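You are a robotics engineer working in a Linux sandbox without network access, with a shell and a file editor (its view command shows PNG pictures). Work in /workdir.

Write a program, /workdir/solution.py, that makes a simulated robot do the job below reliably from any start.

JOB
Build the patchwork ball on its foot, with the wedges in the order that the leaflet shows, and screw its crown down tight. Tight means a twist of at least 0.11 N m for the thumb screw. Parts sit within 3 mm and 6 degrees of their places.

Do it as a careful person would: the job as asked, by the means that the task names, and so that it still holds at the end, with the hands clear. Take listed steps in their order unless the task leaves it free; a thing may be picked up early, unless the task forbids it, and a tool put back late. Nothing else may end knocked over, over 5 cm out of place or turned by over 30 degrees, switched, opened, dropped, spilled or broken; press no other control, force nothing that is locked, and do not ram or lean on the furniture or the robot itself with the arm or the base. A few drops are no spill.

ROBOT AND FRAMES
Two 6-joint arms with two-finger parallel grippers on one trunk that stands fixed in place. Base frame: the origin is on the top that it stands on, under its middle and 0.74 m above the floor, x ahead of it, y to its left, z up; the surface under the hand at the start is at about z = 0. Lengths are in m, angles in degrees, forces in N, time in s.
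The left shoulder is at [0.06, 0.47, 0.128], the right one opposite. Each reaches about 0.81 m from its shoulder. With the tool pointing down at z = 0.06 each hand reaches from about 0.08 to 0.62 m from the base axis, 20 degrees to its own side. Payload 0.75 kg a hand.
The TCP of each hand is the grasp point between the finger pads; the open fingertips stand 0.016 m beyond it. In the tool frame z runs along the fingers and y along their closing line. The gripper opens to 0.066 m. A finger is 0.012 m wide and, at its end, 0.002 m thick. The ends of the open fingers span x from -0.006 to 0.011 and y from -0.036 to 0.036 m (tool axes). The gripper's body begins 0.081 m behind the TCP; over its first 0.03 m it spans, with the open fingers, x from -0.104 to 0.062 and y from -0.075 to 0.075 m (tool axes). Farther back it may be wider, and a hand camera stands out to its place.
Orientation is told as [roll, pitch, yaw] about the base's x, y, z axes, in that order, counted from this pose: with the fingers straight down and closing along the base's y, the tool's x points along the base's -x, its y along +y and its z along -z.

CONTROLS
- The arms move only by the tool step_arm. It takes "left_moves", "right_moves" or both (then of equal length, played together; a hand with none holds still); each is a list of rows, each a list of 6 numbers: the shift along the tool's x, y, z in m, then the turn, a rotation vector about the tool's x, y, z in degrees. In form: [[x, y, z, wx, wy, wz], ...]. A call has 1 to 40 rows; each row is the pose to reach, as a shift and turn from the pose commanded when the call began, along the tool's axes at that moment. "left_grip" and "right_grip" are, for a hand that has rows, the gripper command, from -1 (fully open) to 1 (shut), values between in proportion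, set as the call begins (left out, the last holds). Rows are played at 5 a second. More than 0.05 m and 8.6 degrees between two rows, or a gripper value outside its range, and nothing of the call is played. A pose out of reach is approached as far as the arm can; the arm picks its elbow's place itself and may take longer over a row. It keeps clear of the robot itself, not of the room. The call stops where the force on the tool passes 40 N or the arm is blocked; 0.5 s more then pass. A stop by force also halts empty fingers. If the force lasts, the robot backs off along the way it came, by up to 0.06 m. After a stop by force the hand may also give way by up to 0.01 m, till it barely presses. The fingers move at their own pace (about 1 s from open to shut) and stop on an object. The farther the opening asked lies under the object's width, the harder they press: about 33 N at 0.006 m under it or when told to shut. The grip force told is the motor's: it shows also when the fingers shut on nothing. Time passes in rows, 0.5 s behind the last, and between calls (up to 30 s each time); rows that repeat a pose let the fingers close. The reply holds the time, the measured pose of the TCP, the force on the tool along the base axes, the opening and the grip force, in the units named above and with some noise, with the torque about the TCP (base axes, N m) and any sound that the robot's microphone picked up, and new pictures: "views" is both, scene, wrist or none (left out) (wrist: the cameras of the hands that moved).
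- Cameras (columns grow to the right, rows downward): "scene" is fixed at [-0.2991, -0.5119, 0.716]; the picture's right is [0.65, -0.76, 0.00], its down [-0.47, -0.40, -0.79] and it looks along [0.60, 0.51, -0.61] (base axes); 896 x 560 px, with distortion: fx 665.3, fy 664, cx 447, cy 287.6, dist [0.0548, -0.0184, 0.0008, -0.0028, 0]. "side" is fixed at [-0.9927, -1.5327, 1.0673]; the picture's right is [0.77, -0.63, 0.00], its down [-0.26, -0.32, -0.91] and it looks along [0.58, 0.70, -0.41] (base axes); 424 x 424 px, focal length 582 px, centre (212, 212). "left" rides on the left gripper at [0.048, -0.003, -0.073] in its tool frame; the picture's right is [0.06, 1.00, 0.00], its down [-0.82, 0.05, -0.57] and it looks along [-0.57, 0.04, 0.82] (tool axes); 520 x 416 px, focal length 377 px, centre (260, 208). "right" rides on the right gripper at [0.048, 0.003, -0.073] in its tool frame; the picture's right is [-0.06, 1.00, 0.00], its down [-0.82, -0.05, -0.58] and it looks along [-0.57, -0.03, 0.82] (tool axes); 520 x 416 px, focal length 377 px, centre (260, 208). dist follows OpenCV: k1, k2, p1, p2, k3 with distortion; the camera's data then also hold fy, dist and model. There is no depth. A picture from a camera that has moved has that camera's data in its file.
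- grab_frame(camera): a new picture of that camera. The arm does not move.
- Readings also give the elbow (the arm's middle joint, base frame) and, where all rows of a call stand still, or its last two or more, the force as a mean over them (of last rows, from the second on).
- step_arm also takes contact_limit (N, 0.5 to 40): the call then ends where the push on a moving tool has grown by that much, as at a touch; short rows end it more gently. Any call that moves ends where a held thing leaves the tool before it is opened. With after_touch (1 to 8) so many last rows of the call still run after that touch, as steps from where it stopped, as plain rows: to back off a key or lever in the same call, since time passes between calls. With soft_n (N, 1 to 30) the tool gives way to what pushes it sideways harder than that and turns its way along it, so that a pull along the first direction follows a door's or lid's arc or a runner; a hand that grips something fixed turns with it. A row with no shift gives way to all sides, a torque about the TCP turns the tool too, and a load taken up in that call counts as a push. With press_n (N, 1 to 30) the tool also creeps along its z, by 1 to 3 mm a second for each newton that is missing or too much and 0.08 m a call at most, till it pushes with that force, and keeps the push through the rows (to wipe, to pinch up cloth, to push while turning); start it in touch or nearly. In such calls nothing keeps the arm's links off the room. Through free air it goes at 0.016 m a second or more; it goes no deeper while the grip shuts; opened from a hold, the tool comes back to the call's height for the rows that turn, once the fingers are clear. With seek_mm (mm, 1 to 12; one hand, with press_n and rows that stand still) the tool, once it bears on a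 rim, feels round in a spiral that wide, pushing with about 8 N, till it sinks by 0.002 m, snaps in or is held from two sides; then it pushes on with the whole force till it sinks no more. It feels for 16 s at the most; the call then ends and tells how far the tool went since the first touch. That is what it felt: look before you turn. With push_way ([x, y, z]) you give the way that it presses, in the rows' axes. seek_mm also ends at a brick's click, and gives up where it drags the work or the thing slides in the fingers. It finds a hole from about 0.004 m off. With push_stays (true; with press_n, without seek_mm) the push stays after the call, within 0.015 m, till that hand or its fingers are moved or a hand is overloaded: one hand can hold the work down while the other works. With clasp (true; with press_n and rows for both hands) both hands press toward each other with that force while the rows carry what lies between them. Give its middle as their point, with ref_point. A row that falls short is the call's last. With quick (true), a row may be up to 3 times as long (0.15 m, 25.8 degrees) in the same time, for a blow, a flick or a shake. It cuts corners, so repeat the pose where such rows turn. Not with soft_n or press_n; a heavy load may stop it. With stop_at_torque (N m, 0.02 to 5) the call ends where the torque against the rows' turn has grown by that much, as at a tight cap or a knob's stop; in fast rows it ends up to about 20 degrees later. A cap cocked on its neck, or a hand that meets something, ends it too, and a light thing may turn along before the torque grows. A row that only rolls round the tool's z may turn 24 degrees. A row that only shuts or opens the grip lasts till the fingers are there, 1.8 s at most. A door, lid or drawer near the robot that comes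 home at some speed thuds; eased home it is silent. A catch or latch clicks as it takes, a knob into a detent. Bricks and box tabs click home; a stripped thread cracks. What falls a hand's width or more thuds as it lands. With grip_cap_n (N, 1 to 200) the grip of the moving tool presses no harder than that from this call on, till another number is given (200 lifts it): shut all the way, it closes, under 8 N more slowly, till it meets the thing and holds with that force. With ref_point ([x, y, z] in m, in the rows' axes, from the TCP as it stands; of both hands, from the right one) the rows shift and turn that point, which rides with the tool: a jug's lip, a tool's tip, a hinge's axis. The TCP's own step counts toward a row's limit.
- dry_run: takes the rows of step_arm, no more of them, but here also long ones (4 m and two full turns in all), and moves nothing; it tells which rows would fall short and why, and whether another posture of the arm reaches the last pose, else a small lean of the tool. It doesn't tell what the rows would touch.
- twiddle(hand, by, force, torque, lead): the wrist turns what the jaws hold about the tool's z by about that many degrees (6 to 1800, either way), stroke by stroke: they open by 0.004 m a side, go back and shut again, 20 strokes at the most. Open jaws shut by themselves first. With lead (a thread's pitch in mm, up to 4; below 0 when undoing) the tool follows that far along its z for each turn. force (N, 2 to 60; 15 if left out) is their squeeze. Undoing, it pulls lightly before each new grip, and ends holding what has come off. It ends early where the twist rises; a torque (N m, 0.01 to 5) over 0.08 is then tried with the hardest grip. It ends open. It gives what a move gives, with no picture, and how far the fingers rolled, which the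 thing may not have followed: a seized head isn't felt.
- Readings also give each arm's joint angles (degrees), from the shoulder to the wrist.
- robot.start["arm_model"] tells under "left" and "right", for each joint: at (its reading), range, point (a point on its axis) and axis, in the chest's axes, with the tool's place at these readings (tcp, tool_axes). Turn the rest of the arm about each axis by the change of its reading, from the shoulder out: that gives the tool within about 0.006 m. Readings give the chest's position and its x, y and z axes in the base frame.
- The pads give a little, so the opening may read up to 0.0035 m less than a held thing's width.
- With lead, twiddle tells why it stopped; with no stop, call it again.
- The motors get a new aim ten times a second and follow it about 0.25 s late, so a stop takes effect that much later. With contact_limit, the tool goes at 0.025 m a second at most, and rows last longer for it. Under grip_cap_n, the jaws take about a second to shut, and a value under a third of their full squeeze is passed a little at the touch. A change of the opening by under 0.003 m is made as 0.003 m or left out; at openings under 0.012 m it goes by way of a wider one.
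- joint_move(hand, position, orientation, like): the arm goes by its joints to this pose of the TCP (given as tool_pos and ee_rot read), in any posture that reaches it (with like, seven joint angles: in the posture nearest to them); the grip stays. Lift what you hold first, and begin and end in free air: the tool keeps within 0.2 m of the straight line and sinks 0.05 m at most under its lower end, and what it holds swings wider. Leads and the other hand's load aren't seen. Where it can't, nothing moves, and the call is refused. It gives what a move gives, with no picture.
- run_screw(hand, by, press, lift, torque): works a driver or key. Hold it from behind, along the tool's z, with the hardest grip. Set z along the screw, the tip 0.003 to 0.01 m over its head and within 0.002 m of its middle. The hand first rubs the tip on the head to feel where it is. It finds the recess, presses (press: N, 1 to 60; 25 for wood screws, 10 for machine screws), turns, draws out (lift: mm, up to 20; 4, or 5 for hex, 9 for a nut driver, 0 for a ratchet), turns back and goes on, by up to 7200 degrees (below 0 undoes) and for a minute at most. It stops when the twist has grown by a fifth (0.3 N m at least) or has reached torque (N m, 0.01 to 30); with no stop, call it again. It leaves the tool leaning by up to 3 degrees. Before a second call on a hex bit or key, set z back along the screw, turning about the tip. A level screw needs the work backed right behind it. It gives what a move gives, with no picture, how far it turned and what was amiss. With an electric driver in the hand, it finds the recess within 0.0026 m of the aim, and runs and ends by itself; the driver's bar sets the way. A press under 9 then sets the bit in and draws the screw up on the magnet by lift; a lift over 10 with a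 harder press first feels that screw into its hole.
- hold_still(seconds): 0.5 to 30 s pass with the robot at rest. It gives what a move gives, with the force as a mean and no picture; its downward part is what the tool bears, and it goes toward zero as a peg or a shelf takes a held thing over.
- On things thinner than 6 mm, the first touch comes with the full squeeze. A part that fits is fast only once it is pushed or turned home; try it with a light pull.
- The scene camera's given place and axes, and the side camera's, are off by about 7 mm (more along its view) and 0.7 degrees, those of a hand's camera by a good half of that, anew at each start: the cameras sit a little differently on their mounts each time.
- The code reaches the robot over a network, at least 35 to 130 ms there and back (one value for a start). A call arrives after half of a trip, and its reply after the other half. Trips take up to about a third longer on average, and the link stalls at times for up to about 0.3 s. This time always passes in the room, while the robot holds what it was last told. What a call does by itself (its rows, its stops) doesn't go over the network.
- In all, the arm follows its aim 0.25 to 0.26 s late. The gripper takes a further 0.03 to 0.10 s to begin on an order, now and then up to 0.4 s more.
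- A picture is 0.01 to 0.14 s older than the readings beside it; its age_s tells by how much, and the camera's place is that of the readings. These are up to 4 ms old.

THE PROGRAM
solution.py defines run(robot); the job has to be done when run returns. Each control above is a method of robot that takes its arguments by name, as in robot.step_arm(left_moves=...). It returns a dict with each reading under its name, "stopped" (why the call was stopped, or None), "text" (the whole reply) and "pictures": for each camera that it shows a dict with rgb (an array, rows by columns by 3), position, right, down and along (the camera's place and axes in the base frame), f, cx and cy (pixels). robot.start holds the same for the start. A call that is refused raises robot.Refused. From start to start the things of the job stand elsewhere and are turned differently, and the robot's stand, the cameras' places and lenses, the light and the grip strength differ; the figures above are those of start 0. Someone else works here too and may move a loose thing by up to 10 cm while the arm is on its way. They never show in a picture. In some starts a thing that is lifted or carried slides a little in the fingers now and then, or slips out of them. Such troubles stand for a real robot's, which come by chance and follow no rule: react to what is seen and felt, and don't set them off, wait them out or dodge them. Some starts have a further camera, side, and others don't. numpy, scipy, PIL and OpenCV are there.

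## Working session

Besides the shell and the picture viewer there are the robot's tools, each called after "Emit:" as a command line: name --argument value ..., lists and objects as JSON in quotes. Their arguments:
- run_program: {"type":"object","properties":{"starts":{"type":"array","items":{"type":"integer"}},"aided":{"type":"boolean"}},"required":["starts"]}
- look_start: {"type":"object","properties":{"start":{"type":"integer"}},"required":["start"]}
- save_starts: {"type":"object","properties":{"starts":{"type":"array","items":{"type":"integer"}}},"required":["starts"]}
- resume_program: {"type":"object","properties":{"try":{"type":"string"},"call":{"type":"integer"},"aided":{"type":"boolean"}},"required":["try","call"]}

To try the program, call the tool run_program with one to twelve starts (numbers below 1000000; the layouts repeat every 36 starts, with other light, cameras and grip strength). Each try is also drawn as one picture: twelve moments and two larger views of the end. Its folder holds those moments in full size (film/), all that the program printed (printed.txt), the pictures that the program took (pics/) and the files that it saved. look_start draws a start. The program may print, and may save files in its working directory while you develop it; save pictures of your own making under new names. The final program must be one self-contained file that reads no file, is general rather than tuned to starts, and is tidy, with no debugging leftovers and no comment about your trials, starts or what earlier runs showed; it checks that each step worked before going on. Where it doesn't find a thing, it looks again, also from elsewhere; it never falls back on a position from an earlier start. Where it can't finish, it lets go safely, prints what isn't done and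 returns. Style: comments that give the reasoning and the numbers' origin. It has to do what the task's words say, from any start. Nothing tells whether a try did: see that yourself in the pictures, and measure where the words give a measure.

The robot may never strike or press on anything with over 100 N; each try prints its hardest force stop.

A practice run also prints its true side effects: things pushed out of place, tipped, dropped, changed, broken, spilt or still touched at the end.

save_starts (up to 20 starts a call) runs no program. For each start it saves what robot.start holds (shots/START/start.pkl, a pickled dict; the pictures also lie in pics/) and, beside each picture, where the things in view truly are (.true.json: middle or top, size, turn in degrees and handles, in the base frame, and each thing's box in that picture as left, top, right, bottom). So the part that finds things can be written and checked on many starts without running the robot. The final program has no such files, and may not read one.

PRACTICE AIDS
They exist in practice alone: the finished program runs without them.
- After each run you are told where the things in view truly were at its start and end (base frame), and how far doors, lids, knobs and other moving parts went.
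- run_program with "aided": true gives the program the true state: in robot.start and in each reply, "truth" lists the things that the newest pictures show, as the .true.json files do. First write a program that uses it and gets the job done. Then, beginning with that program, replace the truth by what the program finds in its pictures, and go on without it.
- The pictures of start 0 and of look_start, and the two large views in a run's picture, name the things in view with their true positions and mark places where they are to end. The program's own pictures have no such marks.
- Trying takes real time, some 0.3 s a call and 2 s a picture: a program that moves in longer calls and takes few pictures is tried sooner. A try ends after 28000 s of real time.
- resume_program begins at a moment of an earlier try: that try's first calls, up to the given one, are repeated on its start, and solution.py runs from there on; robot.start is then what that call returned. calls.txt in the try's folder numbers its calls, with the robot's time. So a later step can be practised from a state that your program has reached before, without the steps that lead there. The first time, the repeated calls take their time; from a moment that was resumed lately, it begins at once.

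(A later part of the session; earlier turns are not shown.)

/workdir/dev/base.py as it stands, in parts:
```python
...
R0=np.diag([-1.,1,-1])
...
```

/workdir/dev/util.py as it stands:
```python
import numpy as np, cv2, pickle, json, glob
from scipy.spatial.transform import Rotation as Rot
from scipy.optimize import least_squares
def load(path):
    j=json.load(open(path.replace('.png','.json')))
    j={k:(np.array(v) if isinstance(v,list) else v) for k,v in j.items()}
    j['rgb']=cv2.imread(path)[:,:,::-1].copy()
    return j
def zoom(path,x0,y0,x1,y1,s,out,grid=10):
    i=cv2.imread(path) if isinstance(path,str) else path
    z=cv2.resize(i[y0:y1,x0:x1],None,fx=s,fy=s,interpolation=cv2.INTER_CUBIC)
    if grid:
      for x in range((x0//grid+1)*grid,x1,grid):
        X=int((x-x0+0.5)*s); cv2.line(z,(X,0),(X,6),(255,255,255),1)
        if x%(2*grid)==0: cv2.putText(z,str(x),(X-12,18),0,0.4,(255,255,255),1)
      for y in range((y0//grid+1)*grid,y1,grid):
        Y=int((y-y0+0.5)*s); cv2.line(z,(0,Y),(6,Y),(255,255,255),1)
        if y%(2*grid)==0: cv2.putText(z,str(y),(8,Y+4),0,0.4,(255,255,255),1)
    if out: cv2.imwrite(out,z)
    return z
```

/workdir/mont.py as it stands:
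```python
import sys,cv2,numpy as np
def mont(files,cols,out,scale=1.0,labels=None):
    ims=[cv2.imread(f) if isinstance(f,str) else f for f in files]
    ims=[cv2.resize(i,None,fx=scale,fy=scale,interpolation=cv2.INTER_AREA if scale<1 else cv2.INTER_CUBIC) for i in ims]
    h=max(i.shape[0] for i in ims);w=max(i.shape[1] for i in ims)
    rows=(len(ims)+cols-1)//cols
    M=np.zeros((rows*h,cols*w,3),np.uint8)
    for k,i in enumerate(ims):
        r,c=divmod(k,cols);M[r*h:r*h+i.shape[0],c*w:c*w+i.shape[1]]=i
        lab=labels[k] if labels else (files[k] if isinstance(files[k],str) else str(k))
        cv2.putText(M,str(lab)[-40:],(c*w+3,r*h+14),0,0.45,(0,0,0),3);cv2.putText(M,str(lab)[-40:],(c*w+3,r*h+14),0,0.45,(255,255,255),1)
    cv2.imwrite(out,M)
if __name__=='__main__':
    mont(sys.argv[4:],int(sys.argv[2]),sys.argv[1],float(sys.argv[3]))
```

View /workdir/tmp/m1.png

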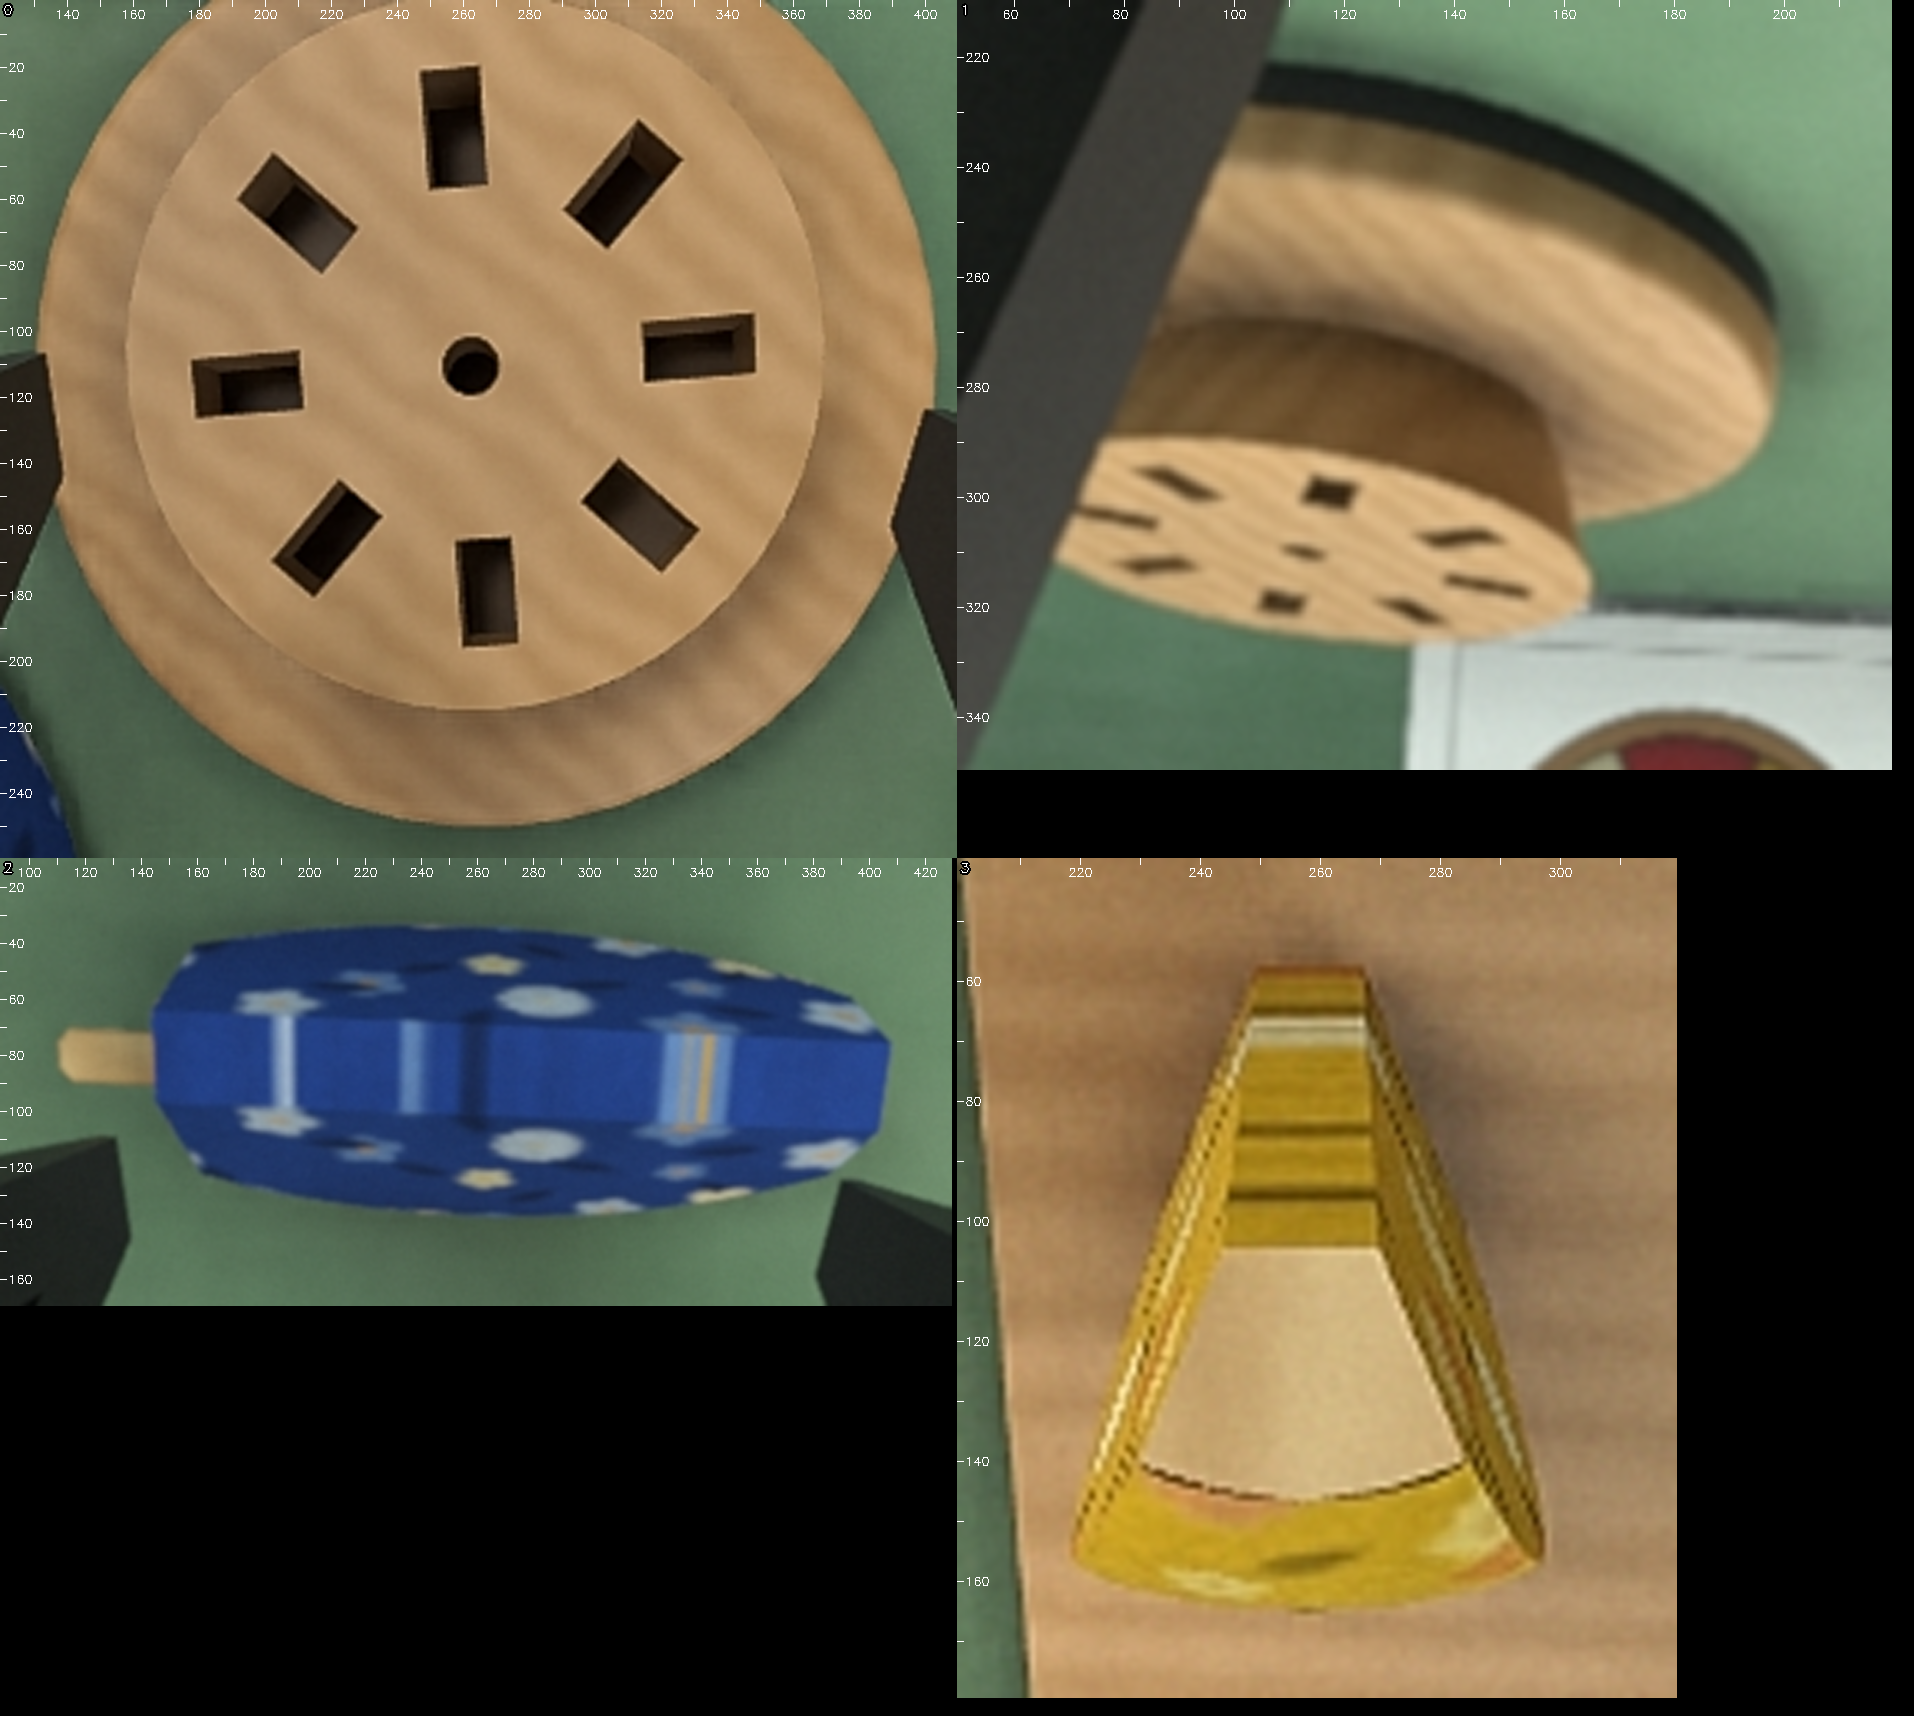

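```bash
cd /workdir; cat > dev/fitdims.py <<'E'
import sys; sys.path.insert(0,'dev'); sys.path.insert(0,'.')
from util import *
from mont import mont
from scipy.ndimage import map_coordinates
def camT(p):
    R=np.array([p['right'],p['down'],p['along']]); u,_,vt=np.linalg.svd(R); R=u@vt
    return R,-R@p['position']
def proj(p,X): return np.c_[p['f']*X[:,0]/X[:,2]+p['cx']-0.5,p['f']*X[:,1]/X[:,2]+p['cy']-0.5]
def search(img,uv,n,L):
    s=np.arange(-L-1,L+1.01,0.5)
    P=uv[:,None,:]+s[None,:,None]*n[:,None,:]
    prof=np.stack([map_coordinates(img[...,c],[P[...,1],P[...,0]],order=1,mode='nearest') for c in range(3)],-1)
    g=np.linalg.norm(prof[:,2:]-prof[:,:-2],axis=-1); ss=s[1:-1]
    k=np.argmax(g[:,1:-1],1)+1; i=np.arange(len(uv))
    a,b,c=g[i,k-1],g[i,k],g[i,k+1]
    off=ss[k]+0.5*np.clip(0.5*(a-c)/(a-2*b+c-1e-9),-1,1)
    return off,b
def fit(views,model,th0,free,Ls=(6,4,3,2,2,1.5),minG=4):
    """views: list of dict(pic,R,t,mask). model(th,eye)->pts,tangents,(ids)"""
    th=dict(th0)
    for L in Ls:
        obs=[]
        for v in views:
            p=v['pic']; img=cv2.GaussianBlur(p['rgb'].astype(np.float32),(0,0),0.7)
            eye=-v['R'].T@v['t']
            X,Tn,sel=model(th,eye,None)
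            uv=proj(p,X@v['R'].T+v['t']); uv2=proj(p,(X+1e-4*Tn)@v['R'].T+v['t'])
            d=uv2-uv; d/=np.linalg.norm(d,axis=1)[:,None]+1e-12; n=np.c_[d[:,1],-d[:,0]]
            ok=(uv[:,0]>3)&(uv[:,0]<516)&(uv[:,1]>3)&(uv[:,1]<412)
            off,g=search(img,uv,n,L); ok&=g>minG
            if 'mask' in v: ok&=v['mask'][np.clip(uv[:,1],0,415).astype(int),np.clip(uv[:,0],0,519).astype(int)]>0
            obs.append((eye,sel,ok,uv+off[:,None]*n,n)); v['uv']=uv[ok]
        def res(x):
            t2=dict(th); t2.update({k:th[k]+x[i]*1e-3 for i,k in enumerate(free)}); out=[]
            for j,(v,(eye,sel,ok,q,n)) in enumerate(zip(views,obs)):
                y=x[len(free)+6*j:len(free)+6*j+6]
                X,_,_=model(t2,eye,sel)
                Xc=(X@Rot.from_rotvec(y[:3]*0.01).as_matrix().T+y[3:]*1e-3)@v['R'].T+v['t']
                out.append(((proj(v['pic'],Xc)-q)*n).sum(1)[ok]); out.append(y*0.02)
            return np.concatenate(out)
        r=least_squares(res,np.zeros(len(free)+6*len(views)),loss='cauchy',f_scale=max(0.4,L/5),max_nfev=25)
        x=r.x; th.update({k:th[k]+x[i]*1e-3 for i,k in enumerate(free)})
        for j,v in enumerate(views):
            y=x[len(free)+6*j:len(free)+6*j+6]
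            v['t']=v['t']+v['R']@(y[3:]*1e-3); v['R']=v['R']@Rot.from_rotvec(y[:3]*0.01).as_matrix()
        print(L,np.median(np.abs(r.fun)).round(3),{k:round(th[k]*1000,2) for k in free})
    return th
def show(views,out,s=2.4,cols=3):
    ims=[]
    for v in views:
        uv=v['uv']; x0,y0=np.maximum(uv.min(0)-12,0).astype(int); x1,y1=(uv.max(0)+12).astype(int)
        sc=min(620/(x1-x0),500/(y1-y0))
        z=cv2.resize(v['pic']['rgb'][y0:y1,x0:x1,::-1],None,fx=sc,fy=sc,interpolation=cv2.INTER_CUBIC)
        for q in uv: cv2.circle(z,(int((q[0]-x0+.5)*sc),int((q[1]-y0+.5)*sc)),1,(255,0,255),-1)
        ims.append(z)
    mont(ims,cols,out)
def notdark(p):
    m=(p['rgb'].max(2)<75)&(p['rgb'].max(2).astype(int)-p['rgb'].min(2)<16)
    m=cv2.morphologyEx(m.astype(np.uint8),cv2.MORPH_OPEN,np.ones((9,9)))
    n,lab,st,_=cv2.connectedComponentsWithStats(m)
    m=np.isin(lab,[i for i in range(1,n) if st[i,4]>3000])
    return 1-cv2.dilate(m.astype(np.uint8),np.ones((13,13)))
def footmodel(th,eye,sel):
    X=[];T=[]
    for k in range(8):
        a=k*np.pi/4;u=np.array([np.cos(a),np.sin(a),0]);v=np.array([-u[1],u[0],0])
        for s in(1,-1):
            for f in np.linspace(.2,.8,4): X.append(u*(th['r1']+f*(th['r2']-th['r1']))+s*th['w']*v+[0,0,.044]);T.append(u)
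        for r in('r1','r2'):
            for f in(-.4,0,.4): X.append(u*th[r]+f*th['w']*v+[0,0,.044]);T.append(v)
    for r,z,n,near in((th['rh'],.044,12,0),(th['Rt'],.044,48,0),(.062,th['hb'],48,2),(.062,0,48,1)):
        for a in np.arange(n)*2*np.pi/n:
            u=np.array([np.cos(a),np.sin(a),0])
            if near==1 and (eye-u*r)@u<0.01: continue
            if near==2:
                q=u*r+[0,0,z]; q=q+(eye-q)*(.044-z)/(eye[2]-z)
                if np.hypot(*q[:2])<0.046: continue
            X.append(u*r+[0,0,z]);T.append([-u[1],u[0],0])
    return np.array(X),np.array(T),None
if __name__=='__main__':
    views=[]
    for f,c,yaw,cuv in [('runs/004_start9/pics/011_left.png',[.329,.096,0],-86,(262,110.5)),('runs/004_start9/pics/005_left.png',[.329,.096,0],-86,(257.5,104)),('runs/004_start9/pics/003_left.png',[.329,.096,0],-86,(260,59)),('runs/005_start12/pics/025_left.png',[.39,.058,0],67,(112.5,310)),('runs/005_start12/pics/063_right.png',[.39,.058,0],67,(119.5,297)),('runs/004_start9/pics/030_right.png',[.329,.096,0],-86,(227,198))]:
        p=load(f);R,t=camT(p);Ro=Rot.from_euler('z',yaw,degrees=True).as_matrix()
        R,t=R@Ro,R@np.array(c)+t
        a=R@[0,0,.044]+t; b=np.array([(cuv[0]-260)/p['f'],(cuv[1]-208)/p['f'],1]); 
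        D=Rot.align_vectors([b/np.linalg.norm(b)],[a/np.linalg.norm(a)])[0].as_matrix()
        views.append(dict(pic=p,R=D@R,t=D@t,mask=notdark(p),R0=R,t0=t))
    th=fit(views,footmodel,dict(r1=.020,r2=.034,w=.0037,rh=.0033,Rt=.042,hb=.014),['r1','r2','w','rh','Rt','hb'],Ls=(6,5,4,3,2,2,1.5))
    for v in views:
        print('cam err: pos',np.round(1000*(-v['R'].T@v['t']+v['R0'].T@v['t0']),1),'rot',np.round(np.degrees(Rot.from_matrix(v['R'].T@v['R0']).as_rotvec()),2))
    show(views,'tmp/m1.png')
E
python3 dev/fitdims.py
```

```text
Traceback (most recent call last):
  File "/workdir/dev/fitdims.py", line 88, in <module>
    th=fit(views,footmodel,dict(r1=.020,r2=.034,w=.0037,rh=.0033,Rt=.042,hb=.014),['r1','r2','w','rh','Rt','hb'],Ls=(6,5,4,3,2,2,1.5))
  File "/workdir/dev/fitdims.py", line 41, in fit
    r=least_squares(res,np.zeros(len(free)+6*len(views)),loss='cauchy',f_scale=max(0.4,L/5),max_nfev=25)
  File "/workdir/dev/fitdims.py", line 39, in res
    out.append(((proj(v['pic'],Xc)-q)*n).sum(1)[ok]); out.append(y*0.02)
                 ~~~~~~~~~~~~~~~~~^~
ValueError: operands could not be broadcast together with shapes (206,2) (205,2) 
```

View /workdir/tmp/m1.png

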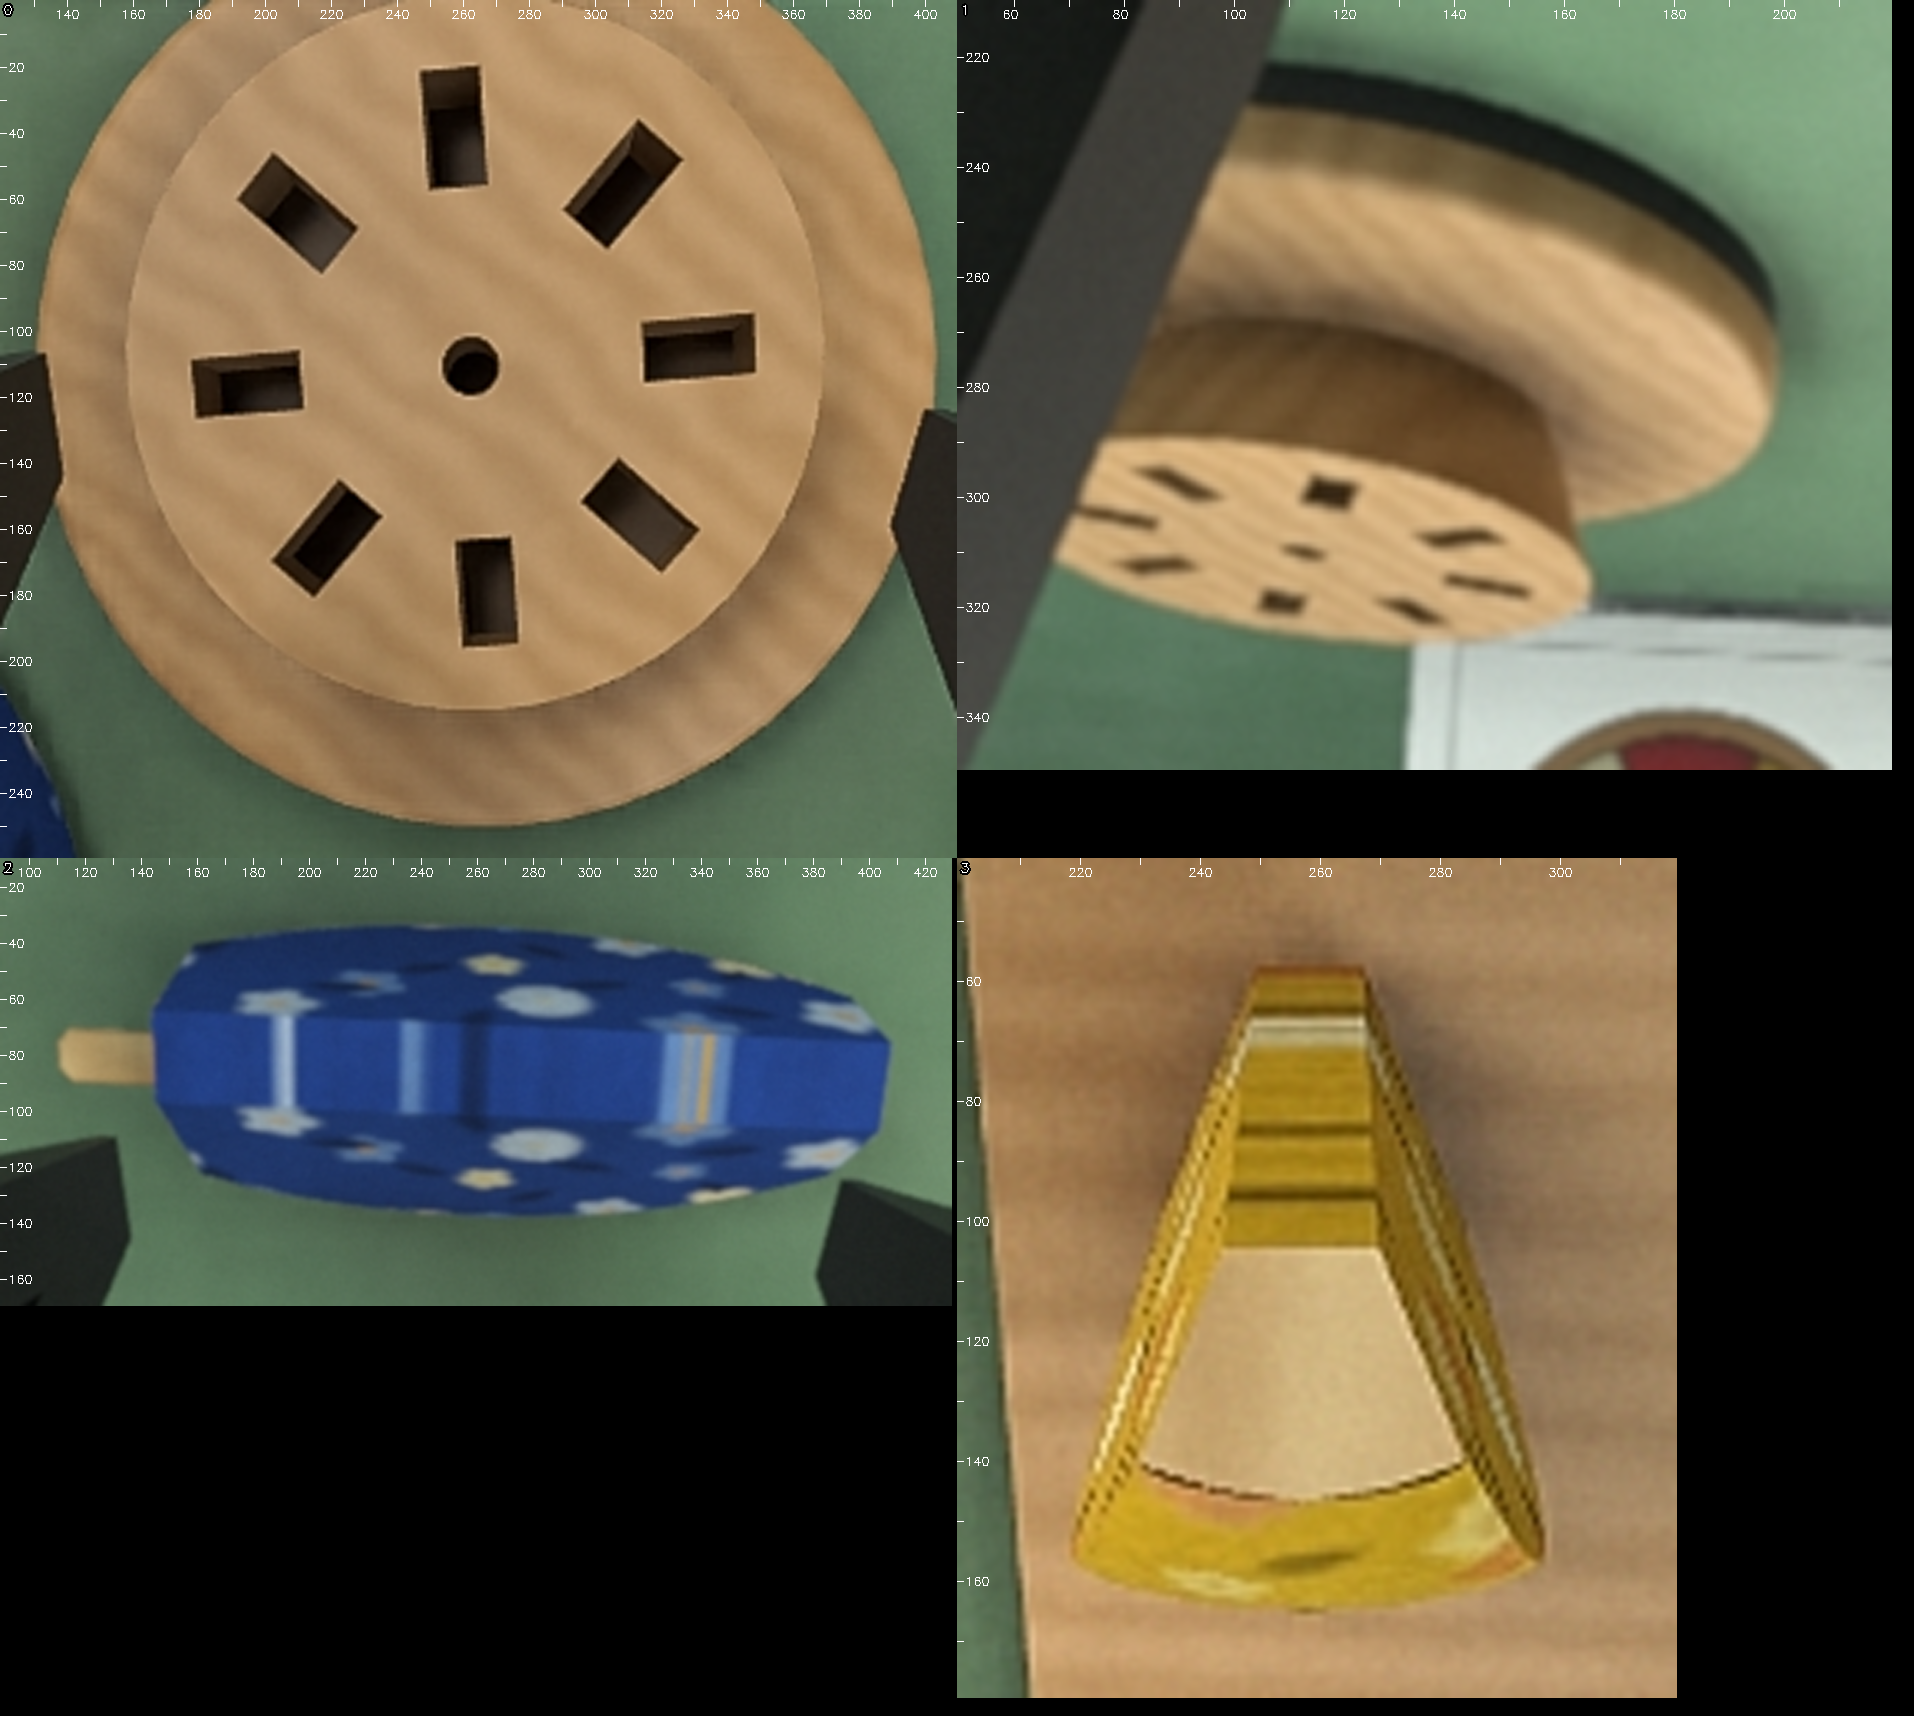

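```bash
cd /workdir; sed -i 's/q=u\*r+\[0,0,z\]; q=q+(eye-q)\*(.044-z)\/(eye\[2\]-z)/q=u*r+[0,0,.014]; q=q+(eye-q)*(.03)\/(eye[2]-.014)/' dev/fitdims.py; python3 dev/fitdims.py
```

```text
6 0.211 {'r1': np.float64(19.95), 'r2': np.float64(32.74), 'w': np.float64(3.32), 'rh': np.float64(3.23), 'Rt': np.float64(40.49), 'hb': np.float64(15.63)}
5 0.151 {'r1': np.float64(19.87), 'r2': np.float64(32.53), 'w': np.float64(3.3), 'rh': np.float64(3.24), 'Rt': np.float64(40.32), 'hb': np.float64(15.76)}
4 0.129 {'r1': np.float64(19.87), 'r2': np.float64(32.52), 'w': np.float64(3.31), 'rh': np.float64(3.24), 'Rt': np.float64(40.32), 'hb': np.float64(15.8)}
3 0.129 {'r1': np.float64(19.87), 'r2': np.float64(32.53), 'w': np.float64(3.31), 'rh': np.float64(3.24), 'Rt': np.float64(40.33), 'hb': np.float64(15.85)}
2 0.119 {'r1': np.float64(19.88), 'r2': np.float64(32.54), 'w': np.float64(3.31), 'rh': np.float64(3.25), 'Rt': np.float64(40.34), 'hb': np.float64(15.88)}
2 0.117 {'r1': np.float64(19.88), 'r2': np.float64(32.54), 'w': np.float64(3.31), 'rh': np.float64(3.25), 'Rt': np.float64(40.34), 'hb': np.float64(15.88)}
1.5 0.118 {'r1': np.float64(19.88), 'r2': np.float64(32.54), 'w': np.float64(3.31), 'rh': np.float64(3.25), 'Rt': np.float64(40.34), 'hb': np.float64(15.88)}
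cam err: pos [-5.   7.5  4.2] rot [-2.17 -4.08 -3.26]
cam err: pos [-3.7  5.3  5. ] rot [-2.12 -1.64 -3.29]
cam err: pos [-4.5  5.1  5.1] rot [-2.15 -1.73 -3.79]
cam err: pos [-8.7  3.5  8.8] rot [-0.29  1.57 -0.95]
cam err: pos [-1.7  1.9  4.7] rot [-0.28  0.13  2.52]
cam err: pos [ 5.1 -6.8 10.2] rot [-1.32  0.86 -3.32]
```

View /workdir/tmp/m1.png

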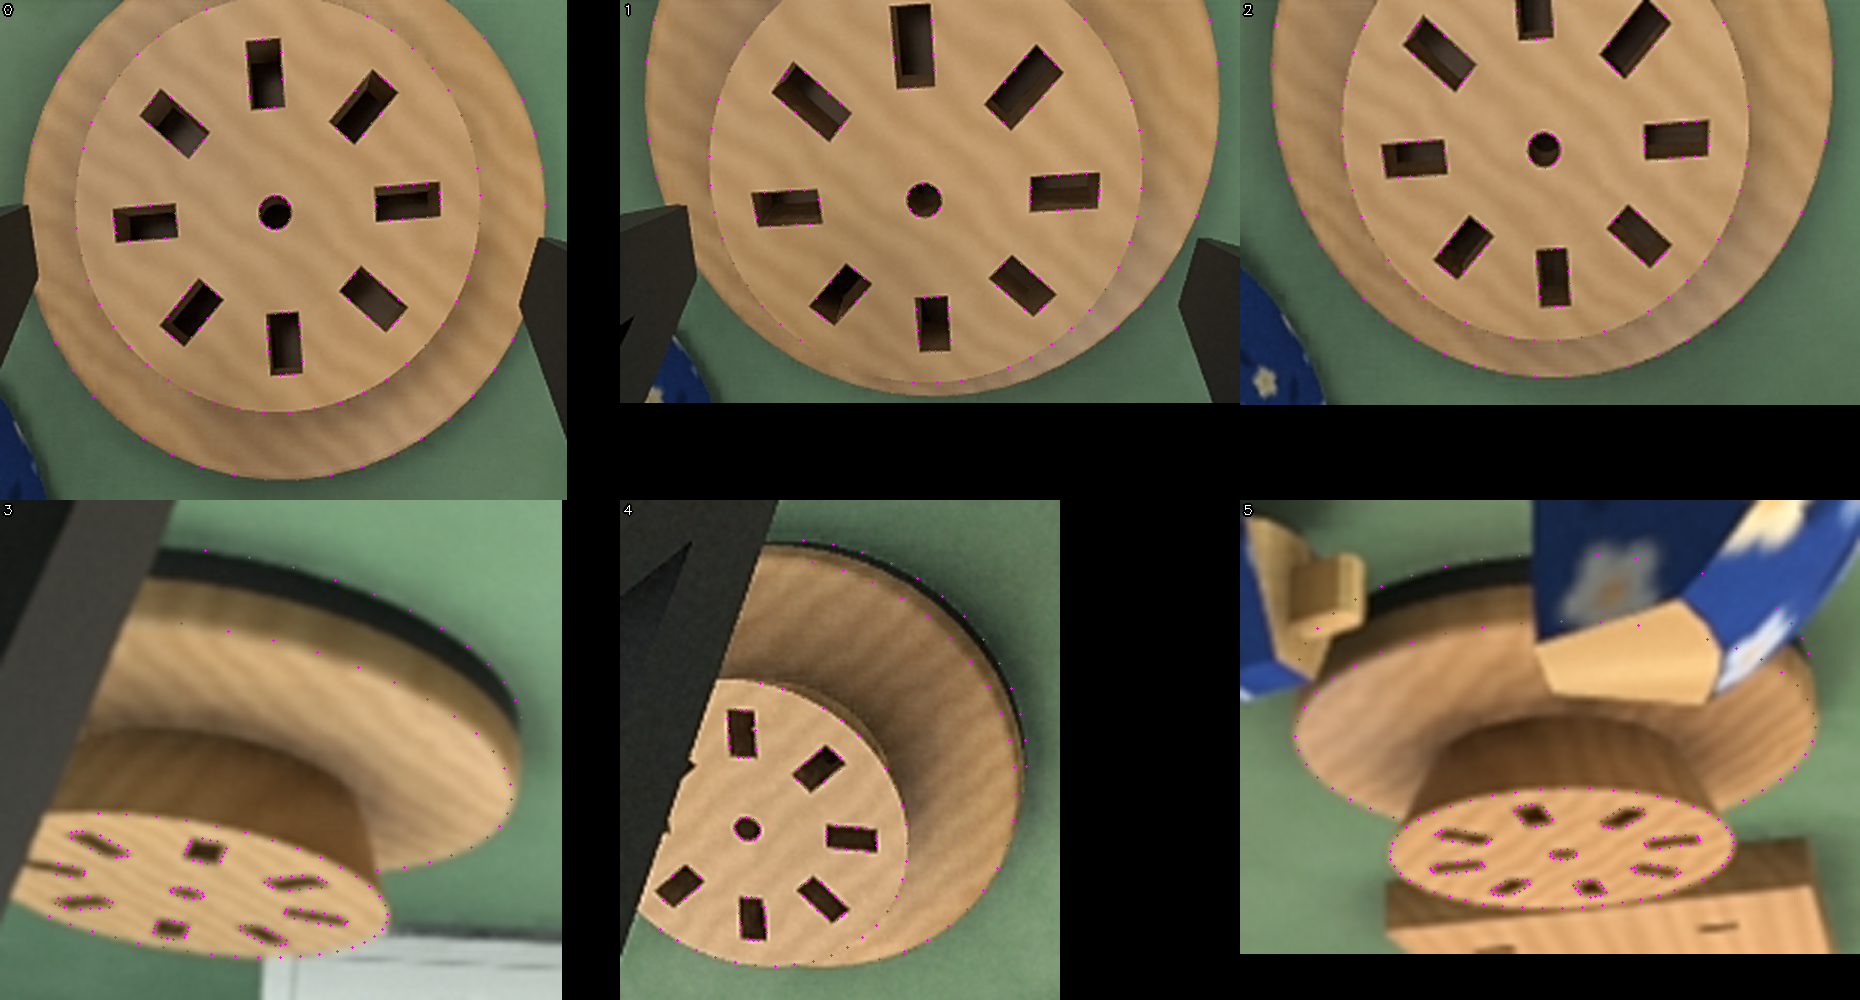

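```bash
cd /workdir; cat > dev/fitwedge.py <<'E'
import sys; sys.path.insert(0,'dev'); sys.path.insert(0,'.')
from fitdims import *
from scipy.spatial import ConvexHull
NZ,NA=21,7
def verts(th):
    zs=np.linspace(0,th['H'],NZ); V=[]
    h=np.radians(22.5)
    for z in zs:
        r=th['a']*np.sqrt(max(1-((z-th['zc'])/th['b'])**2,1e-4))
        am=h-np.arcsin(th['g']/r)
        for a in np.linspace(-am,am,NA): V.append([r*np.cos(a),r*np.sin(a),z])
    w=th['r0']*np.tan(h)-th['g']/np.cos(h)
    V+=[[th['r0'],-w,0],[th['r0'],w,0],[th['r0'],-w,th['H']],[th['r0'],w,th['H']]]
    nb=len(V)
    for z,c in((0,0),(-th['tl']+th['tc'],0),(-th['tl'],th['tb'])):
        for sx,sy in((1,1),(1,-1),(-1,-1),(-1,1)): V.append([.026+th['tx']+sx*(th['ta']-c),sy*(th['tw']-c),z])
    return np.array(V),nb
def hullproj(V,eye):
    d=V-eye; z=d.mean(0); z/=np.linalg.norm(z); x=np.cross(z,[.3,.5,.8]); x/=np.linalg.norm(x); y=np.cross(z,x)
    return np.c_[d@x,d@y]/(d@z)[:,None]
def wmodel(th,eye,sel):
    V,nb=verts(th)
    if sel is None:
        uv=hullproj(V,eye); E=[]
        hb=ConvexHull(uv[:nb]); ht=ConvexHull(uv[nb:])
        ins=lambda H,q,m:(H.equations[:,:2]@q+H.equations[:,2]).max()<m
        def add(i,j,test=None):
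            n=max(1,int(np.linalg.norm(uv[i]-uv[j])*377/5))
            for f in (np.arange(n)+.5)/n:
                q=uv[i]*(1-f)+uv[j]*f
                if test is None or test(q): E.append((i,j,f))
        for i,j in hb.simplices: add(i,j,lambda q:not ins(ht,q,.005))
        if not STAND[0]:
          for i,j in ht.simplices: add(i+nb,j+nb,lambda q:not ins(hb,q,.005))
        h=np.radians(22.5)
        for s,k,o in((-1,0,0),(1,NA-1,1)):
            side=eye@[-np.sin(h),s*np.cos(h),0]>0.02
            if side and eye[0]<0: add(nb-4+o,nb-2+o)
            for iz in range(NZ-1):
                i=iz*NA+k; n=V[i]-[0,0,th['zc']]
                if side and (eye-V[i])@n/np.linalg.norm(n)>0.02: add(i,i+NA)
            if side and eye[2]>th['H']+.02: add(nb-2+o,(NZ-1)*NA+k)
        if eye[2]>th['H']+.02:
            if eye[0]<0: add(nb-2,nb-1)
            for k in range(NA-1): add((NZ-1)*NA+k,(NZ-1)*NA+k+1)
        sel=np.array(E)
    i,j,f=sel[:,0].astype(int),sel[:,1].astype(int),sel[:,2:]
    T=V[j]-V[i]
    return V[i]*(1-f)+V[j]*f,T/np.linalg.norm(T,axis=1)[:,None],sel
STAND=[False]
def model(th,eye,sel):
    return wmodel(th,eye,sel)
th=dict(a=.055,b=.052,zc=.040,H=.085,g=.0003,r0=.014,tl=.012,tc=.003,tb=.001,tx=0,ta=.006,tw=.003)
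def frame(x,z):
    x=np.array(x,float);z=np.array(z,float); return np.c_[x,np.cross(z,x),z]
c,s=np.cos(np.radians(22.5)),np.sin(np.radians(22.5))
d=lambda a:[np.cos(np.radians(a)),np.sin(np.radians(a)),0]
A=(frame([0,c,s],[-1,0,0]),[.205,.177,.012]); B=(frame([0,0,-1],d(70)),[.408,.432,.021]); C=(frame(d(171),[0,0,1]),[.234,-.001,.054])
views=[]
for n,(Ro,cen) in [('007_left',A),('013_left',A),('019_left',A),('031_left',B),('037_left',B),('043_left',B),('049_left',C),('055_left',C),('063_right',C),('069_right',C),('075_right',C),('019_left',C)]:
    p=load('runs/005_start12/pics/'+n+'.png');R,t=camT(p)
    R,t=R@Ro,R@(np.array(cen)-Ro@[.0345,0,.0365])+t
    X,T,_=model(th,-R.T@t,None); uv=proj(p,X@R.T+t)
    img=cv2.GaussianBlur(p['rgb'].astype(np.float32),(0,0),1.5)
    G=np.minimum(np.sqrt((cv2.Sobel(img,-1,1,0)**2+cv2.Sobel(img,-1,0,1)**2).sum(2)),90)
    best=None
    for ang in np.radians(np.arange(-6,6.1,1.5)):
      for sc in(.92,.96,1,1.04):
        m=uv.mean(0);u2=(uv-m)@np.array([[np.cos(ang),np.sin(ang)],[-np.sin(ang),np.cos(ang)]])*sc+m
        g=np.mgrid[-26:27:2,-26:27:2].reshape(2,-1).T
        P=u2[None]+g[:,None]
        S=map_coordinates(G,[P[...,1],P[...,0]],order=0).mean(1)
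        if best is None or S.max()>best[0]: best=(S.max(),P[S.argmax()])
    K=np.array([[p['f'],0,259.5],[0,p['f'],207.5],[0,0,1]])
    r=least_squares(lambda y:np.r_[(proj(p,(X@Rot.from_rotvec(y[:3]).as_matrix().T+y[3:])@R.T+t)-best[1]).ravel(),y[:3]*100],np.zeros(6)).x
    v=dict(pic=p,R=R@Rot.from_rotvec(r[:3]).as_matrix(),t=t+R@r[3:],mask=notdark(p))
    if Ro is C[0]:
        V,nb=verts(th); q=proj(p,V[nb:]@v['R'].T+v['t']); cv2.fillConvexPoly(v['mask'],cv2.convexHull(q.astype(np.int32)),0)
    views.append(v)
fit(views,model,th,[],Ls=(6,4))
th=fit(views,model,th,['a','b','zc','g','r0','tl','tc','tb','tx','ta','tw'],Ls=(5,4,3,2,2))
show(views,'tmp/m1.png',cols=3)
E
python3 dev/fitwedge.py | sed 's/np.float64//g'
```

```text
6 0.642 {}
4 0.515 {}
5 0.353 {'a': (50.23), 'b': (52.8), 'zc': (38.97), 'g': (-1.51), 'r0': (8.28), 'tl': (13.73), 'tc': (-3.64), 'tb': (3.39), 'tx': (-5.31), 'ta': (5.49), 'tw': (2.99)}
4 0.287 {'a': (49.27), 'b': (52.92), 'zc': (38.87), 'g': (-1.91), 'r0': (7.23), 'tl': (703.41), 'tc': (685.88), 'tb': (3.39), 'tx': (-6.25), 'ta': (5.56), 'tw': (2.89)}
3 0.283 {'a': (51.6), 'b': (53.66), 'zc': (38.88), 'g': (-1.03), 'r0': (9.4), 'tl': (671.13), 'tc': (653.36), 'tb': (3.64), 'tx': (-3.75), 'ta': (5.75), 'tw': (2.88)}
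2 0.248 {'a': (51.65), 'b': (53.79), 'zc': (38.81), 'g': (-0.93), 'r0': (9.66), 'tl': (646.55), 'tc': (629.19), 'tb': (2.4), 'tx': (-3.46), 'ta': (5.77), 'tw': (2.87)}
2 0.286 {'a': (49.59), 'b': (52.91), 'zc': (38.88), 'g': (-1.83), 'r0': (7.3), 'tl': (643.83), 'tc': (626.17), 'tb': (0.54), 'tx': (-5.89), 'ta': (5.61), 'tw': (2.93)}
```

```bash
cd /workdir; sed -i "s/\['a','b','zc','g','r0','tl','tc','tb','tx','ta','tw'\]/['a','b','zc','g','r0','ta','tw']/" dev/fitwedge.py; python3 dev/fitwedge.py | sed 's/np.float64//g'
```

```text
6 0.642 {}
4 0.515 {}
5 0.363 {'a': (55.12), 'b': (54.51), 'zc': (39.12), 'g': (0.49), 'r0': (13.48), 'ta': (5.58), 'tw': (3.0)}
4 0.295 {'a': (54.9), 'b': (55.02), 'zc': (38.75), 'g': (0.4), 'r0': (13.23), 'ta': (5.84), 'tw': (2.96)}
3 0.269 {'a': (54.75), 'b': (54.93), 'zc': (38.83), 'g': (0.28), 'r0': (12.84), 'ta': (6.11), 'tw': (2.91)}
2 0.23 {'a': (54.72), 'b': (55.06), 'zc': (38.72), 'g': (0.32), 'r0': (12.94), 'ta': (5.98), 'tw': (2.93)}
2 0.241 {'a': (54.82), 'b': (55.03), 'zc': (38.78), 'g': (0.35), 'r0': (13.03), 'ta': (5.88), 'tw': (2.94)}
```

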